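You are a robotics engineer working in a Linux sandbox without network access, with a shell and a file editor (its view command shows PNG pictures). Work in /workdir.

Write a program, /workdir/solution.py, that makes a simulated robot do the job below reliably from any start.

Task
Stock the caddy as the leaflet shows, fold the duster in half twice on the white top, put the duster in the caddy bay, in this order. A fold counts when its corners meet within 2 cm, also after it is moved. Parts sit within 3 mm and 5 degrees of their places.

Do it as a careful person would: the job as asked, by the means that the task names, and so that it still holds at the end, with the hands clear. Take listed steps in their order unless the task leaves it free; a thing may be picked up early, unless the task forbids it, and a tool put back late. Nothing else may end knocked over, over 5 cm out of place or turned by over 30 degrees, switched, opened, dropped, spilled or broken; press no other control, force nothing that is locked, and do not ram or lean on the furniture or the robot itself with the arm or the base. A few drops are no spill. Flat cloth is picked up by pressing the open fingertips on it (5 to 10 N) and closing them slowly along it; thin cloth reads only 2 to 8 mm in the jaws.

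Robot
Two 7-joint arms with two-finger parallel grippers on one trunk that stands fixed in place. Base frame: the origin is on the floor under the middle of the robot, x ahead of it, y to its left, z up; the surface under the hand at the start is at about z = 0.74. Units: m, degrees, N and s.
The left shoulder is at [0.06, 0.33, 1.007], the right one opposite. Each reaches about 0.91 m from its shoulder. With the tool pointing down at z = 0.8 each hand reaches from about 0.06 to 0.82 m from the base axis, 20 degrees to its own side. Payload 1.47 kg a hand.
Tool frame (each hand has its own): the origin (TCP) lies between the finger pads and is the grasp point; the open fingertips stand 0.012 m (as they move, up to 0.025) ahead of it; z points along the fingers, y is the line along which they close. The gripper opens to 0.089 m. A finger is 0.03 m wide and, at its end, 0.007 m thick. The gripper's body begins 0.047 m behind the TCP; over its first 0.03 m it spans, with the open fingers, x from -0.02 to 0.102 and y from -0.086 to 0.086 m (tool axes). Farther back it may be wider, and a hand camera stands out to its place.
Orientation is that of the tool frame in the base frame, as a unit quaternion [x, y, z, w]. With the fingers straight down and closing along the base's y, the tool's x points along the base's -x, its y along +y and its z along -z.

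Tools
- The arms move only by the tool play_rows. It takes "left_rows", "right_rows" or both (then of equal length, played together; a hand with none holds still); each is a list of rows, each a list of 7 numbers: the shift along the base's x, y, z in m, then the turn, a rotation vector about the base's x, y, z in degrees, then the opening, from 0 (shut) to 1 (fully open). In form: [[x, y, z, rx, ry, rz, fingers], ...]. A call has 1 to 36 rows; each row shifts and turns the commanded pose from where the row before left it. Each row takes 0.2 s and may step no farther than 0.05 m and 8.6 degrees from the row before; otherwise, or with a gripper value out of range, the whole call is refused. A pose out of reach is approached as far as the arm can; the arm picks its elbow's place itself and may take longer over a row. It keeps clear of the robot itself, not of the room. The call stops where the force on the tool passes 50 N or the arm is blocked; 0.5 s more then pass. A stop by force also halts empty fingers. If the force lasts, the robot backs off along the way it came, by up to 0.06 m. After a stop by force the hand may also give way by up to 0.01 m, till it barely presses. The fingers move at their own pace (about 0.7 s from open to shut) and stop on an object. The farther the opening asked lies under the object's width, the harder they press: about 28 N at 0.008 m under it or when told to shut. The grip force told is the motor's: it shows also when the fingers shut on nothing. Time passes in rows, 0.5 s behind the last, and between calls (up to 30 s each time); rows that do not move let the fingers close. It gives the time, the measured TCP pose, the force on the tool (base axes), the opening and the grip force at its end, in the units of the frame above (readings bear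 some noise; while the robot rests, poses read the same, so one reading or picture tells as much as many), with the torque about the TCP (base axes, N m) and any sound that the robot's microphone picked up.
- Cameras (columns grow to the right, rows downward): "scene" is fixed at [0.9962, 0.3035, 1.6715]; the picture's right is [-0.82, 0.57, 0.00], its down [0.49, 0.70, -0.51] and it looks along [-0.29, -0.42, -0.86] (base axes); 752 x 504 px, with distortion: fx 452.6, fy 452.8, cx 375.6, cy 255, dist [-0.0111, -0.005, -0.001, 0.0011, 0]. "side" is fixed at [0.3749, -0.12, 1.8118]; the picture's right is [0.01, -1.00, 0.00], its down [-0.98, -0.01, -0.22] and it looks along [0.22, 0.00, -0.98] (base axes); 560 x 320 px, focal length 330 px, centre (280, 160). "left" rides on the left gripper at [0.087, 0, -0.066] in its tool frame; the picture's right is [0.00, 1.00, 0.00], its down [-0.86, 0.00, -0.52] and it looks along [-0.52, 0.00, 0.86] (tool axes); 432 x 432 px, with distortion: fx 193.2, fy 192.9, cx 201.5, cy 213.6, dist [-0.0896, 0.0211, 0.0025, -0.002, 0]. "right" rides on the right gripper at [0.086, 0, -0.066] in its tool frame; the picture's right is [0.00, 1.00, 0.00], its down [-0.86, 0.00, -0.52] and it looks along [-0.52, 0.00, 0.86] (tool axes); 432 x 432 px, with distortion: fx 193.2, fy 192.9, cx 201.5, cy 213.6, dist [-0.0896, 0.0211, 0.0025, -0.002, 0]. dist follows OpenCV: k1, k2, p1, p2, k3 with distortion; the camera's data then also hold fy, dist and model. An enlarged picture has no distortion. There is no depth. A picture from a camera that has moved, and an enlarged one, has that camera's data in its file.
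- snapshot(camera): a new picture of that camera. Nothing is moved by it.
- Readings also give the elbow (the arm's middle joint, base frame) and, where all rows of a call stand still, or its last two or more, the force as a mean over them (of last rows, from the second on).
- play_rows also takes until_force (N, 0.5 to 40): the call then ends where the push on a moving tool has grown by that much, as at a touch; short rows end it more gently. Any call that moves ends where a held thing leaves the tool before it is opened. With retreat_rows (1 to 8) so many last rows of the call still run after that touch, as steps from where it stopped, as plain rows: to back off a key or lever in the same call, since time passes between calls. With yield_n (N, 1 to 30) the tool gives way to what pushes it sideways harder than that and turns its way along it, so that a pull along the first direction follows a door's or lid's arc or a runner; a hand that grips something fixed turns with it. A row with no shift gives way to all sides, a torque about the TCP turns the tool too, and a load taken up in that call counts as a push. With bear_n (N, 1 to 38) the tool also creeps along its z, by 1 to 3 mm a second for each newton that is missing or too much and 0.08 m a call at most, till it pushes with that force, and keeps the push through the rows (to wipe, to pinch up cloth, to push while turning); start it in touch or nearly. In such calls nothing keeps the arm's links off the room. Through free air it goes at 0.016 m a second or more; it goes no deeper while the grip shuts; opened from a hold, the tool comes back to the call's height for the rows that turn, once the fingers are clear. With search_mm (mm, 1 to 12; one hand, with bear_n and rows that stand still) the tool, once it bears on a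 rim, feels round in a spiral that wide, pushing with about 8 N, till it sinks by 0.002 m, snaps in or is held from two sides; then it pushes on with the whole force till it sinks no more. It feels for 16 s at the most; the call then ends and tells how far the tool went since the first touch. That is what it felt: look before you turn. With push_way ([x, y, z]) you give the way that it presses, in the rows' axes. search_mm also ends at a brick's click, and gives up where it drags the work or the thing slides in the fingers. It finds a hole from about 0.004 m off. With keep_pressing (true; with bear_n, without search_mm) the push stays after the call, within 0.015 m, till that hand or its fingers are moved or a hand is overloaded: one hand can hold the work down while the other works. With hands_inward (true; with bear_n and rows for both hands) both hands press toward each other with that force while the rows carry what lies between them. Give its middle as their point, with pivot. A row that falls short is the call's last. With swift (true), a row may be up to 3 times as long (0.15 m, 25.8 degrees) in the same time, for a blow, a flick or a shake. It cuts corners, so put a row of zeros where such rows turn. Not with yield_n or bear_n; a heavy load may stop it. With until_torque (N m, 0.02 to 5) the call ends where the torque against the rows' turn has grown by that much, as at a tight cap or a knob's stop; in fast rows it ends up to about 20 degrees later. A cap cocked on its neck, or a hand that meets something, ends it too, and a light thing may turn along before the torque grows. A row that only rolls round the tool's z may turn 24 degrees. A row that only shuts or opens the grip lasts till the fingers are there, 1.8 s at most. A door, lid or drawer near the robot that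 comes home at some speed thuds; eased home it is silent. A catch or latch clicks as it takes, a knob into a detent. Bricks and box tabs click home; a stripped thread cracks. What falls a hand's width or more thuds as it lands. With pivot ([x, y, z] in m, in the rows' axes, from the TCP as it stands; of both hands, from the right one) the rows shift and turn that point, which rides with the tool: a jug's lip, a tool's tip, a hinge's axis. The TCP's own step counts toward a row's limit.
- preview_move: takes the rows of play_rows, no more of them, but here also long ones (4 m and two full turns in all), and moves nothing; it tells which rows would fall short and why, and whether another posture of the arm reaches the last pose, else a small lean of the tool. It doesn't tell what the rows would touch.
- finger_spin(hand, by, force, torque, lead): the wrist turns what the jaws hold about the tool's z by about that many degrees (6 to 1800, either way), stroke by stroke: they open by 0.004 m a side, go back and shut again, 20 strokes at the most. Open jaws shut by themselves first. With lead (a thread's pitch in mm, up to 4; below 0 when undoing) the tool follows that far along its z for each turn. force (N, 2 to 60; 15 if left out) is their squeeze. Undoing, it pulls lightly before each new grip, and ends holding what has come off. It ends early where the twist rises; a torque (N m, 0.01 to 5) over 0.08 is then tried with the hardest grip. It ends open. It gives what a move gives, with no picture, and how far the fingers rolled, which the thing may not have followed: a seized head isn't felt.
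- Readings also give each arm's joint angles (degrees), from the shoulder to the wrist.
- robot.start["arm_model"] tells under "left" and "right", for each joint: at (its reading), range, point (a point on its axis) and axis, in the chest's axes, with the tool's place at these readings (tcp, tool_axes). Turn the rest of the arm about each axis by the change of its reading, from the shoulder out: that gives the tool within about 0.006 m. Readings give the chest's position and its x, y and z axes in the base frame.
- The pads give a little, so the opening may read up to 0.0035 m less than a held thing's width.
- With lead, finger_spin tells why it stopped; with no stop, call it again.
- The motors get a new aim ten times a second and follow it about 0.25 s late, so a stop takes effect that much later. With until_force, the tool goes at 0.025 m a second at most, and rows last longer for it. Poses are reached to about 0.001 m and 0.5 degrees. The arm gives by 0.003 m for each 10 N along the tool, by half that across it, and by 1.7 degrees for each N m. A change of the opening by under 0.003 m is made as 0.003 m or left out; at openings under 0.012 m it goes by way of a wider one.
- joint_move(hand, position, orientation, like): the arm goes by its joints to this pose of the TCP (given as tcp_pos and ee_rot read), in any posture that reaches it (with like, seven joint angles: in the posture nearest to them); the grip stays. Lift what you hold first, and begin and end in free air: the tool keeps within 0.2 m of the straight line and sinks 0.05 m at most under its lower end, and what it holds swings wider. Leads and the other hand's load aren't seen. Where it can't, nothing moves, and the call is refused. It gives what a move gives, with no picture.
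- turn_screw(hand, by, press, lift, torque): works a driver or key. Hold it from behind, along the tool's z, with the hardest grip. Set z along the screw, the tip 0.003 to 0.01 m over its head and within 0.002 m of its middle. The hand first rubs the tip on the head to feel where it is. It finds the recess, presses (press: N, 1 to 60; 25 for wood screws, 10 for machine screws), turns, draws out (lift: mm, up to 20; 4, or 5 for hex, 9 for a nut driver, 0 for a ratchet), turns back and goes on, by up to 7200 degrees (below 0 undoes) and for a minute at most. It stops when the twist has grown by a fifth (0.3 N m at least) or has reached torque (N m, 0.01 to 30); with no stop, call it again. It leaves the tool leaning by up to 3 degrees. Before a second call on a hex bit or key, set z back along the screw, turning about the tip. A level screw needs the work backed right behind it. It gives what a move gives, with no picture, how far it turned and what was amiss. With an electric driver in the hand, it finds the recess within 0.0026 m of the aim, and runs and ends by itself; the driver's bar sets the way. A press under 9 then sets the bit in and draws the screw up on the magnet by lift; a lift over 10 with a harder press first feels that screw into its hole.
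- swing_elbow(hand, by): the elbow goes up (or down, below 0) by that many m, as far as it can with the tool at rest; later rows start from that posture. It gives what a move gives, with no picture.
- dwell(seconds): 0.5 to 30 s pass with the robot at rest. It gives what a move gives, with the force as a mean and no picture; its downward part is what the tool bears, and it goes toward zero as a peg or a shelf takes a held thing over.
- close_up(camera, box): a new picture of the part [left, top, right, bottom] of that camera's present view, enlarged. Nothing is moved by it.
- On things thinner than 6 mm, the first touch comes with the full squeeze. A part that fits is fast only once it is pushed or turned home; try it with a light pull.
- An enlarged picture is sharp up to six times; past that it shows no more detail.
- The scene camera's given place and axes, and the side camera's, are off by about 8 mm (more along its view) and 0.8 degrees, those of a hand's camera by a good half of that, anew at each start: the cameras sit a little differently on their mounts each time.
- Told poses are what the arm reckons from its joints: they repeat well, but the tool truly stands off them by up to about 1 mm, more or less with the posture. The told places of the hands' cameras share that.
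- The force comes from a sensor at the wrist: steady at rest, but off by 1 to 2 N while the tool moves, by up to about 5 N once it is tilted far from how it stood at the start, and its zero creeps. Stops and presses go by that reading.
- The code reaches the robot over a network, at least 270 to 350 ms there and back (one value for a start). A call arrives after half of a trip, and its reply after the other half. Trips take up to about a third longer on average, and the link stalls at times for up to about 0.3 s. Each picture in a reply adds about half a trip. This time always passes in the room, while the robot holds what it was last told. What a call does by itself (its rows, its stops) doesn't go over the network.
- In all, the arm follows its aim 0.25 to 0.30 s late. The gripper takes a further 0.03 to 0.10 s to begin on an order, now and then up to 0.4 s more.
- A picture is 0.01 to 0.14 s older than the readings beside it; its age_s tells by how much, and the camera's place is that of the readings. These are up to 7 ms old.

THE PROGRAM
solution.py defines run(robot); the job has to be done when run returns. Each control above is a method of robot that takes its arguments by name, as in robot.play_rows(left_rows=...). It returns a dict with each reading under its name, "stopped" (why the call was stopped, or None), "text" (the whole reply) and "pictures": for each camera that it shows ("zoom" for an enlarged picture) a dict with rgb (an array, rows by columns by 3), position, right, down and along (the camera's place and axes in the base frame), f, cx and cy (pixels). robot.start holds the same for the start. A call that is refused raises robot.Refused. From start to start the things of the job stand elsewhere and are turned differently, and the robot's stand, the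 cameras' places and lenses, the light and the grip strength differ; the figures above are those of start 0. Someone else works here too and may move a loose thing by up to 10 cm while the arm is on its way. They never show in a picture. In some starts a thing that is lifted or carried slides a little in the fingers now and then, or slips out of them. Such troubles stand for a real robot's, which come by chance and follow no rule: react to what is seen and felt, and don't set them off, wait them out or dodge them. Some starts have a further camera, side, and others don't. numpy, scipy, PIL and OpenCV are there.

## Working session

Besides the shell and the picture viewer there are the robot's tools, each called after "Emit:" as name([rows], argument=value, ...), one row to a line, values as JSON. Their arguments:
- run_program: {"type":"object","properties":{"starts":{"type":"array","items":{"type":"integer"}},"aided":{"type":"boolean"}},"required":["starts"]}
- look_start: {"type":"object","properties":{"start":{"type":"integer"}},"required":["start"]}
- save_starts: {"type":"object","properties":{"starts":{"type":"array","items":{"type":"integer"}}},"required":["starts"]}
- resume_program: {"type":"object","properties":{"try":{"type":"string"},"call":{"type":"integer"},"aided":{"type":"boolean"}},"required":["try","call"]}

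Start 0 reads:
time_s: 0.0
left_tcp_pos: [0.4465, 0.1199, 1.0385]
left_ee_rot: [-0.002, 1.0, 0.0, -0.001]
left_force: [0.0, 0.0, 0.0]
left_torque: [0.0, 0.0, 0.0]
left_finger_gap: 0.0887
left_grasp_force: 0.0
left_joint angles: [41.1, -7.7, -11.8, 113.4, -1.6, 74.2, -150.0]
left_elbow: [0.0759, 0.33, 1.304]
right_tcp_pos: [0.6022, -0.2871, 1.0077]
right_ee_rot: [-0.001, 1.0, 0.0, 0.0]
right_force: [0.0, 0.0, 0.0]
right_torque: [0.0, 0.0, 0.0]
right_finger_gap: 0.0887
right_grasp_force: 0.1
right_joint angles: [-55.3, 40.1, 83.5, 91.4, -40.0, 84.6, -149.5]
right_elbow: [0.2129, -0.4589, 1.2271]
chest position: [-0.0001, -0.0, 1.007]
chest axes: [[1.0, 0.0, 0.0], [0.0, 1.0, 0.0], [0.0, 0.0, 1.0]]
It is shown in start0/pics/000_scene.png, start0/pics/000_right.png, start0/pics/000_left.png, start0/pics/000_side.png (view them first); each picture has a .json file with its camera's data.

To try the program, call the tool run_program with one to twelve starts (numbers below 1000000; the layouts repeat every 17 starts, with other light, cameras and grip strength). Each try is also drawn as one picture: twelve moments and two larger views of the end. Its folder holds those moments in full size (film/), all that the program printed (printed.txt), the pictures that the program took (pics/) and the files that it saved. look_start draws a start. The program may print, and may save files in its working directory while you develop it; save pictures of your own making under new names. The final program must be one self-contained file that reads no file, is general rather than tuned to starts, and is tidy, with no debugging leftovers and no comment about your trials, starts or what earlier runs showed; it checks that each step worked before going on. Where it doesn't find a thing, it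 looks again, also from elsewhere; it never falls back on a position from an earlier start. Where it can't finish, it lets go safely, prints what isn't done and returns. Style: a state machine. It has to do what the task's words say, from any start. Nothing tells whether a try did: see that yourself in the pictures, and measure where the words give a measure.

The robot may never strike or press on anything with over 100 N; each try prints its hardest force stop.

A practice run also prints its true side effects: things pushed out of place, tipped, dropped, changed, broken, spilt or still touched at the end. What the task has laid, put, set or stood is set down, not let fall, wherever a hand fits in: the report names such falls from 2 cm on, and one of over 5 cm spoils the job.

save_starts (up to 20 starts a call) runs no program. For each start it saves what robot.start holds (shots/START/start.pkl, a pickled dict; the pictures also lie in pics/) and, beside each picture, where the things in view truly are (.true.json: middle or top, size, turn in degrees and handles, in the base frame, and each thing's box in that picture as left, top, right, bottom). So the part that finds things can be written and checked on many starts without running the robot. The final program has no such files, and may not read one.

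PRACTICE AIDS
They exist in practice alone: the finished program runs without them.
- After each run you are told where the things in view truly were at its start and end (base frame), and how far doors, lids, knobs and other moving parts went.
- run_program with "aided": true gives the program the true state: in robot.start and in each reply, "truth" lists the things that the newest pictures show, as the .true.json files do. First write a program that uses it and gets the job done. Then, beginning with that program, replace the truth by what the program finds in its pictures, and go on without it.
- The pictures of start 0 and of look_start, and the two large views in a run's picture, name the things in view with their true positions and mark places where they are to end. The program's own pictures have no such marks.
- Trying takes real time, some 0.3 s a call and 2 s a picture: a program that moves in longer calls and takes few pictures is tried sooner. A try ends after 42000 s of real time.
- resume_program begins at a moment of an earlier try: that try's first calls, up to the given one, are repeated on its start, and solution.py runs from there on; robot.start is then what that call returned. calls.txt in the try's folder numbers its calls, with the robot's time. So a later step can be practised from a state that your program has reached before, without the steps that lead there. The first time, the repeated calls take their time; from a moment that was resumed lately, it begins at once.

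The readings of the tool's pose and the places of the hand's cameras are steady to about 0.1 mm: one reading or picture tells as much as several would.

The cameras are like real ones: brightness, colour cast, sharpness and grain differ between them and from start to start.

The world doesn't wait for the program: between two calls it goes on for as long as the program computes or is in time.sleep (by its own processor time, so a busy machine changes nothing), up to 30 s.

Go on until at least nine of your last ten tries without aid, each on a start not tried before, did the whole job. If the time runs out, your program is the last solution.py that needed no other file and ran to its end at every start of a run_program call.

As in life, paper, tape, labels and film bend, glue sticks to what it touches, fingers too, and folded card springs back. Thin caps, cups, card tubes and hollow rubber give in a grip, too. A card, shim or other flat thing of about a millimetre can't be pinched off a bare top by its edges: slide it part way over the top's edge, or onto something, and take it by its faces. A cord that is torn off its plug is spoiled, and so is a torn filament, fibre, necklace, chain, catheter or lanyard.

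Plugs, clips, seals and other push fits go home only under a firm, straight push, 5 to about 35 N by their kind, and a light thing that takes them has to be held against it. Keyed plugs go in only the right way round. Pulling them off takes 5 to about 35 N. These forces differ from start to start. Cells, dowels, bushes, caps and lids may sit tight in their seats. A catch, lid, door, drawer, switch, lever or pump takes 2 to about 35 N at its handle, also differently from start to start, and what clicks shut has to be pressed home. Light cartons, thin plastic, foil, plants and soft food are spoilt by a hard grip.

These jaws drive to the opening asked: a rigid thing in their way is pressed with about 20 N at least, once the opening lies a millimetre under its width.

```bash
cd /workdir; ls -laR . | head -50; cat start0/pics/*.json; nproc; free -g; python3 -V; pip list 2>/dev/null
```

```text
.:
total 16
drwxr-xr-x  4 agent agent 4096 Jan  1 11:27 .
drwxr-xr-x 22 root  root  4096 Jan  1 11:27 ..
drwxr-xr-x  2 agent agent 4096 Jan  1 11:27 pics
drwxr-xr-x  3 agent agent 4096 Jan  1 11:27 start0

./pics:
total 8
drwxr-xr-x 2 agent agent 4096 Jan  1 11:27 .
drwxr-xr-x 4 agent agent 4096 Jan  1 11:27 ..

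./start0:
total 12
drwxr-xr-x 3 agent agent 4096 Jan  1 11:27 .
drwxr-xr-x 4 agent agent 4096 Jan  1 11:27 ..
drwxr-xr-x 2 agent agent 4096 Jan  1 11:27 pics

./start0/pics:
total 1424
drwxr-xr-x 2 agent agent   4096 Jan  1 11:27 .
drwxr-xr-x 3 agent agent   4096 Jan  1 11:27 ..
-rw-r--r-- 1 agent agent    274 Jan  1  1970 000_left.json
-rw-r--r-- 1 agent agent 277725 Jan  1  1970 000_left.png
-rw-r--r-- 1 agent agent    272 Jan  1  1970 000_right.json
-rw-r--r-- 1 agent agent 285782 Jan  1  1970 000_right.png
-rw-r--r-- 1 agent agent    272 Jan  1  1970 000_scene.json
-rw-r--r-- 1 agent agent 571388 Jan  1  1970 000_scene.png
-rw-r--r-- 1 agent agent    197 Jan  1  1970 000_side.json
-rw-r--r-- 1 agent agent 291768 Jan  1  1970 000_side.png
{"position": [0.3608, 0.1192, 1.1045], "right": [-0.0013, 1.0, -0.0003], "down": [0.8558, 0.0014, 0.5172], "along": [0.5172, 0.0004, -0.8558], "f": 193.2, "cx": 201.5, "cy": 213.6, "fy": 192.9, "dist": [-0.0896, 0.0211, 0.0025, -0.002, 0], "model": "radial", "age_s": 0.053}{"position": [0.5158, -0.2864, 1.0741], "right": [0.0003, 1.0, 0.0007], "down": [0.855, -0.0007, 0.5186], "along": [0.5186, 0.0005, -0.855], "f": 193.2, "cx": 201.5, "cy": 213.6, "fy": 192.9, "dist": [-0.0896, 0.0211, 0.0025, -0.002, 0], "model": "radial", "age_s": 0.025}{"position": [0.9962, 0.3035, 1.6715], "right": [-0.8207, 0.5713, 0.0], "down": [0.49, 0.704, -0.5141], "along": [-0.2937, -0.422, -0.8577], "f": 452.6, "cx": 375.6, "cy": 255.0, "fy": 452.8, "dist": [-0.0111, -0.005, -0.001, 0.0011, 0], "model": "radial", "age_s": 0.072}{"position": [0.3749, -0.12, 1.8118], "right": [0.0149, -0.9999, 0.0], "down": [-0.9758, -0.0145, -0.2181], "along": [0.2181, 0.0032, -0.9759], "f": 329.7, "cx": 280.0, "cy": 160.0, "age_s": 0.068}2
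               total        used        free      shared  buff/cache   available
Mem:               3           0           3           0           0           3
Swap:              0           0           0
Python 3.13.15
```

View /workdir/start0/pics/000_scene.png

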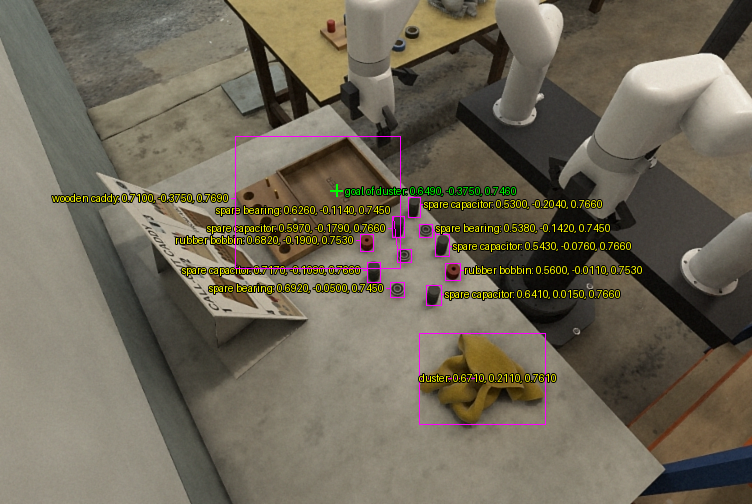

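View /workdir/start0/pics/000_right.png

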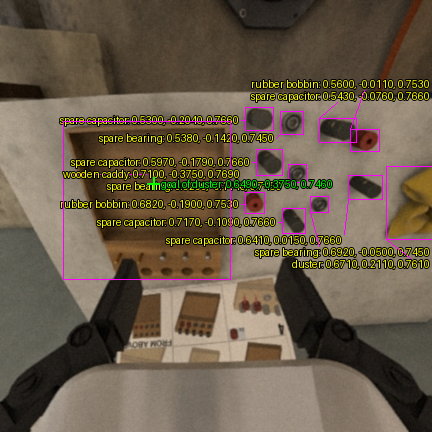

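View /workdir/start0/pics/000_left.png

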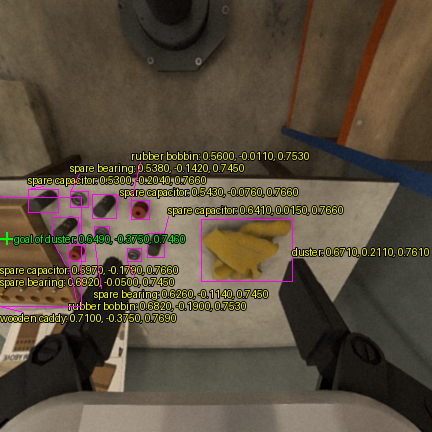

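View /workdir/start0/pics/000_side.png

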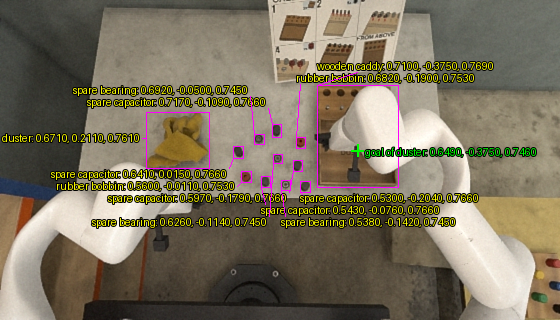

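Emit:
save_starts(starts=[0,1,2,3,4,5,6,7,8,9,10,11,12,13,14,15,16])

```text
shots/0: start.pkl, pics/000_scene.true.json, pics/000_right.true.json, pics/000_left.true.json, pics/000_side.true.json
shots/1: start.pkl, pics/000_scene.true.json, pics/000_right.true.json, pics/000_left.true.json, pics/000_side.true.json
shots/2: start.pkl, pics/000_scene.true.json, pics/000_right.true.json, pics/000_left.true.json, pics/000_side.true.json
shots/3: start.pkl, pics/000_scene.true.json, pics/000_right.true.json, pics/000_left.true.json, pics/000_side.true.json
shots/4: start.pkl, pics/000_scene.true.json, pics/000_right.true.json, pics/000_left.true.json, pics/000_side.true.json
shots/5: start.pkl, pics/000_scene.true.json, pics/000_right.true.json, pics/000_left.true.json, pics/000_side.true.json
shots/6: start.pkl, pics/000_scene.true.json, pics/000_right.true.json, pics/000_left.true.json, pics/000_side.true.json
shots/7: start.pkl, pics/000_scene.true.json, pics/000_right.true.json, pics/000_left.true.json, pics/000_side.true.json
shots/8: start.pkl, pics/000_scene.true.json, pics/000_right.true.json, pics/000_left.true.json, pics/000_side.true.json
shots/9: start.pkl, pics/000_scene.true.json, pics/000_right.true.json, pics/000_left.true.json, pics/000_side.true.json
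shots/10: start.pkl, pics/000_scene.true.json, pics/000_right.true.json, pics/000_left.true.json, pics/000_side.true.json
shots/11: start.pkl, pics/000_scene.true.json, pics/000_right.true.json, pics/000_left.true.json, pics/000_side.true.json
shots/12: start.pkl, pics/000_scene.true.json, pics/000_right.true.json, pics/000_left.true.json, pics/000_side.true.json
shots/13: start.pkl, pics/000_scene.true.json, pics/000_right.true.json, pics/000_left.true.json, pics/000_side.true.json
shots/14: start.pkl, pics/000_scene.true.json, pics/000_right.true.json, pics/000_left.true.json, pics/000_side.true.json
shots/15: start.pkl, pics/000_scene.true.json, pics/000_right.true.json, pics/000_left.true.json, pics/000_side.true.json
shots/16: start.pkl, pics/000_scene.true.json, pics/000_right.true.json, pics/000_left.true.json, pics/000_side.true.json
```

```bash
cd /workdir; ls shots/0 shots/0/pics; cat shots/0/pics/000_scene.true.json; python3 -c "
import pickle
s=pickle.load(open('shots/0/start.pkl','rb'))
for k,v in s.items():
    if k=='pictures':
        for c,p in v.items(): print(c,{a:(b if a!='rgb' else b.shape) for a,b in p.items()})
    else: print(k,repr(v))
import numpy,scipy,cv2,PIL
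print(numpy.__version__,scipy.__version__,cv2.__version__,PIL.__version__)
"
```

```text
shots/0:
pics
start.pkl

shots/0/pics:
000_left.json
000_left.png
000_left.true.json
000_right.json
000_right.png
000_right.true.json
000_scene.json
000_scene.png
000_scene.true.json
000_side.json
000_side.png
000_side.true.json
{"time_s": 0.0, "things": [{"name": "spare capacitor", "centre": [0.53, -0.204, 0.766], "size": [0.027, 0.027, 0.052], "yaw": -77.0, "tilt": 0, "foot_top_z": [0.74, 0.792], "box": [408, 197, 420, 217]}, {"name": "spare capacitor", "centre": [0.597, -0.179, 0.766], "size": [0.027, 0.027, 0.052], "yaw": -100.0, "tilt": 0, "foot_top_z": [0.74, 0.792], "box": [392, 216, 404, 237]}, {"name": "spare capacitor", "centre": [0.543, -0.076, 0.766], "size": [0.027, 0.027, 0.052], "yaw": -68.0, "tilt": 0, "foot_top_z": [0.74, 0.792], "box": [435, 234, 449, 256]}, {"name": "spare capacitor", "centre": [0.641, 0.015, 0.766], "size": [0.027, 0.027, 0.052], "yaw": -92.0, "tilt": 0, "foot_top_z": [0.74, 0.792], "box": [426, 285, 441, 305]}, {"name": "spare capacitor", "centre": [0.717, -0.109, 0.766], "size": [0.027, 0.027, 0.052], "yaw": -126.0, "tilt": 0, "foot_top_z": [0.74, 0.792], "box": [367, 262, 380, 282]}, {"name": "spare bearing", "centre": [0.538, -0.142, 0.745], "size": [0.032, 0.032, 0.01], "yaw": -66.0, "tilt": 0, "foot_top_z": [0.74, 0.75], "box": [419, 224, 432, 237]}, {"name": "spare bearing", "centre": [0.692, -0.05, 0.745], "size": [0.032, 0.032, 0.01], "yaw": -89.0, "tilt": 0, "foot_top_z": [0.74, 0.75], "box": [390, 282, 404, 297]}, {"name": "spare bearing", "centre": [0.626, -0.114, 0.745], "size": [0.032, 0.032, 0.01], "yaw": -80.0, "tilt": 0, "foot_top_z": [0.74, 0.75], "box": [397, 249, 411, 262]}, {"name": "rubber bobbin", "centre": [0.56, -0.011, 0.753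], "size": [0.031, 0.031, 0.026], "yaw": -83.0, "tilt": 0, "foot_top_z": [0.74, 0.766], "box": [445, 263, 460, 280]}, {"name": "rubber bobbin", "centre": [0.682, -0.19, 0.753], "size": [0.031, 0.031, 0.026], "yaw": -89.0, "tilt": 0, "foot_top_z": [0.74, 0.766], "box": [360, 234, 373, 251]}, {"name": "duster", "centre": [0.671, 0.211, 0.761], "corners": [[0.737, 0.276, 0.759], [0.588, 0.315, 0.744], [0.641, 0.116, 0.747], [0.786, 0.159, 0.742]], "top_z": 0.803, "own_corners": [[0.72, 0.25, 0.741], [0.786, 0.159, 0.742], [0.646, 0.246, 0.792], [0.588, 0.315, 0.744]], "lies_open": 0.22, "box": [419, 333, 545, 424]}, {"name": "white top", "top": [0.845, -0.065, 0.74], "size": [1.21, 0.69], "yaw": -90.0}, {"name": "caddy bay", "top": [0.649, -0.375, 0.746], "size": [0.238, 0.211], "yaw": -90.0}, {"name": "wooden caddy", "centre": [0.71, -0.375, 0.769], "size": [0.25, 0.345, 0.058], "yaw": -90.0, "tilt": 0, "foot_top_z": [0.74, 0.798], "box": [235, 136, 400, 268]}]}stopped None
text 'time_s: 0.0\nleft_tcp_pos: [0.4465, 0.1199, 1.0385]\nleft_ee_rot: [-0.002, 1.0, 0.0, -0.001]\nleft_force: [0.0, 0.0, 0.0]\nleft_torque: [0.0, 0.0, 0.0]\nleft_finger_gap: 0.0887\nleft_grasp_force: 0.0\nleft_joint angles: [41.1, -7.7, -11.8, 113.4, -1.6, 74.2, -150.0]\nleft_elbow: [0.0759, 0.33, 1.304]\nright_tcp_pos: [0.6022, -0.2871, 1.0077]\nright_ee_rot: [-0.001, 1.0, 0.0, 0.0]\nright_force: [0.0, 0.0, 0.0]\nright_torque: [0.0, 0.0, 0.0]\nright_finger_gap: 0.0887\nright_grasp_force: 0.1\nright_joint angles: [-55.3, 40.1, 83.5, 91.4, -40.0, 84.6, -149.5]\nright_elbow: [0.2129, -0.4589, 1.2271]\nchest position: [-0.0001, -0.0, 1.007]\nchest axes: [[1.0, 0.0, 0.0], [0.0, 1.0, 0.0], [0.0, 0.0, 1.0]]'
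time_s 0.0
left_tcp_pos [0.4465, 0.1199, 1.0385]
left_ee_rot [-0.002, 1.0, 0.0, -0.001]
left_force [0.0, 0.0, 0.0]
left_torque [0.0, 0.0, 0.0]
left_finger_gap 0.0887
left_grasp_force 0.0
left_joint angles [41.1, -7.7, -11.8, 113.4, -1.6, 74.2, -150.0]
left_elbow [0.0759, 0.33, 1.304]
right_tcp_pos [0.6022, -0.2871, 1.0077]
right_ee_rot [-0.001, 1.0, 0.0, 0.0]
right_force [0.0, 0.0, 0.0]
right_torque [0.0, 0.0, 0.0]
right_finger_gap 0.0887
right_grasp_force 0.1
right_joint angles [-55.3, 40.1, 83.5, 91.4, -40.0, 84.6, -149.5]
right_elbow [0.2129, -0.4589, 1.2271]
chest position [-0.0001, -0.0, 1.007]
chest axes [[1.0, 0.0, 0.0], [0.0, 1.0, 0.0], [0.0, 0.0, 1.0]]
scene {'position': array([0.9962, 0.3035, 1.6715]), 'right': array([-0.8207,  0.5713,  0.    ]), 'down': array([ 0.49  ,  0.704 , -0.5141]), 'along': array([-0.2937, -0.422 , -0.8577]), 'f': 452.6, 'cx': 375.6, 'cy': 255.0, 'fy': 452.8, 'dist': array([-0.0111, -0.005 , -0.001 ,  0.0011,  0.    ]), 'model': 'radial', 'age_s': 0.072, 'rgb': (504, 752, 3)}
right {'position': array([ 0.5158, -0.2864,  1.0741]), 'right': array([3.e-04, 1.e+00, 7.e-04]), 'down': array([ 8.550e-01, -7.000e-04,  5.186e-01]), 'along': array([ 5.186e-01,  5.000e-04, -8.550e-01]), 'f': 193.2, 'cx': 201.5, 'cy': 213.6, 'fy': 192.9, 'dist': array([-0.0896,  0.0211,  0.0025, -0.002 ,  0.    ]), 'model': 'radial', 'age_s': 0.025, 'rgb': (432, 432, 3)}
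left {'position': array([0.3608, 0.1192, 1.1045]), 'right': array([-1.3e-03,  1.0e+00, -3.0e-04]), 'down': array([0.8558, 0.0014, 0.5172]), 'along': array([ 5.172e-01,  4.000e-04, -8.558e-01]), 'f': 193.2, 'cx': 201.5, 'cy': 213.6, 'fy': 192.9, 'dist': array([-0.0896,  0.0211,  0.0025, -0.002 ,  0.    ]), 'model': 'radial', 'age_s': 0.053, 'rgb': (432, 432, 3)}
side {'position': array([ 0.3749, -0.12  ,  1.8118]), 'right': array([ 0.0149, -0.9999,  0.    ]), 'down': array([-0.9758, -0.0145, -0.2181]), 'along': array([ 0.2181,  0.0032, -0.9759]), 'f': 329.7, 'cx': 280.0, 'cy': 160.0, 'age_s': 0.068, 'rgb': (320, 560, 3)}
arm_model {'left': {'at': [41.09, -7.7, -11.76, 113.38, -1.58, 74.22, -149.97], 'range': [[-175.0, 175.0], [-116.0, 118.0], [-175.0, 175.0], [-3.0, 181.0], [-175.0, 175.0], [-95.0, 178.0], [-175.0, 175.0]], 'point': [[0.06, 0.33, 0.0], [0.06, 0.33, 0.0], [0.0304, 0.3558, 0.2904], [0.0758, 0.3304, 0.2972], [0.381, 0.1577, 0.2784], [0.381, 0.1577, 0.2784], [0.4468, 0.1198, 0.1813]], 'axis': [[0.0, 0.0, -1.0], [0.6572, 0.7537, 0.0], [0.101, -0.0881, -0.991], [0.4911, 0.8707, -0.0273], [-0.8343, 0.4792, 0.2728], [0.4978, 0.8673, -0.0008], [0.0012, 0.0003, 1.0]], 'slides': [False, False, False, False, False, False, False], 'tcp': [0.4466, 0.1198, 0.0315], 'tool_axes': [[-1.0, -0.003, 0.0012], [-0.003, 1.0, -0.0003], [-0.0012, -0.0003, -1.0]]}, 'right': {'at': [-55.31, 40.15, 83.45, 91.44, -40.02, 84.64, -149.47], 'range': [[-175.0, 175.0], [-116.0, 118.0], [-175.0, 175.0], [-3.0, 181.0], [-175.0, 175.0], [-95.0, 178.0], [-175.0, 175.0]], 'point': [[0.06, -0.33, 0.0], [0.06, -0.33, 0.0], [0.1675, -0.4853, 0.224], [0.213, -0.4594, 0.2201], [0.5367, -0.326, 0.2474], [0.5367, -0.326, 0.2474], [0.6021, -0.2872, 0.1505]], 'axis': [[0.0, 0.0, 1.0], [0.8223, 0.5691, 0.0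], [0.3669, -0.5302, 0.7644], [-0.3384, 0.6893, 0.6406], [0.857, 0.5068, -0.0927], [-0.509, 0.8608, 0.0003], [0.0004, 0.0006, -1.0]], 'slides': [False, False, False, False, False, False, False], 'tcp': [0.6022, -0.2871, 0.0007], 'tool_axes': [[-1.0, -0.0012, -0.0004], [-0.0012, 1.0, 0.0006], [0.0004, 0.0006, -1.0]]}}
2.3.5 1.16.1 4.12.0 12.3.0
```

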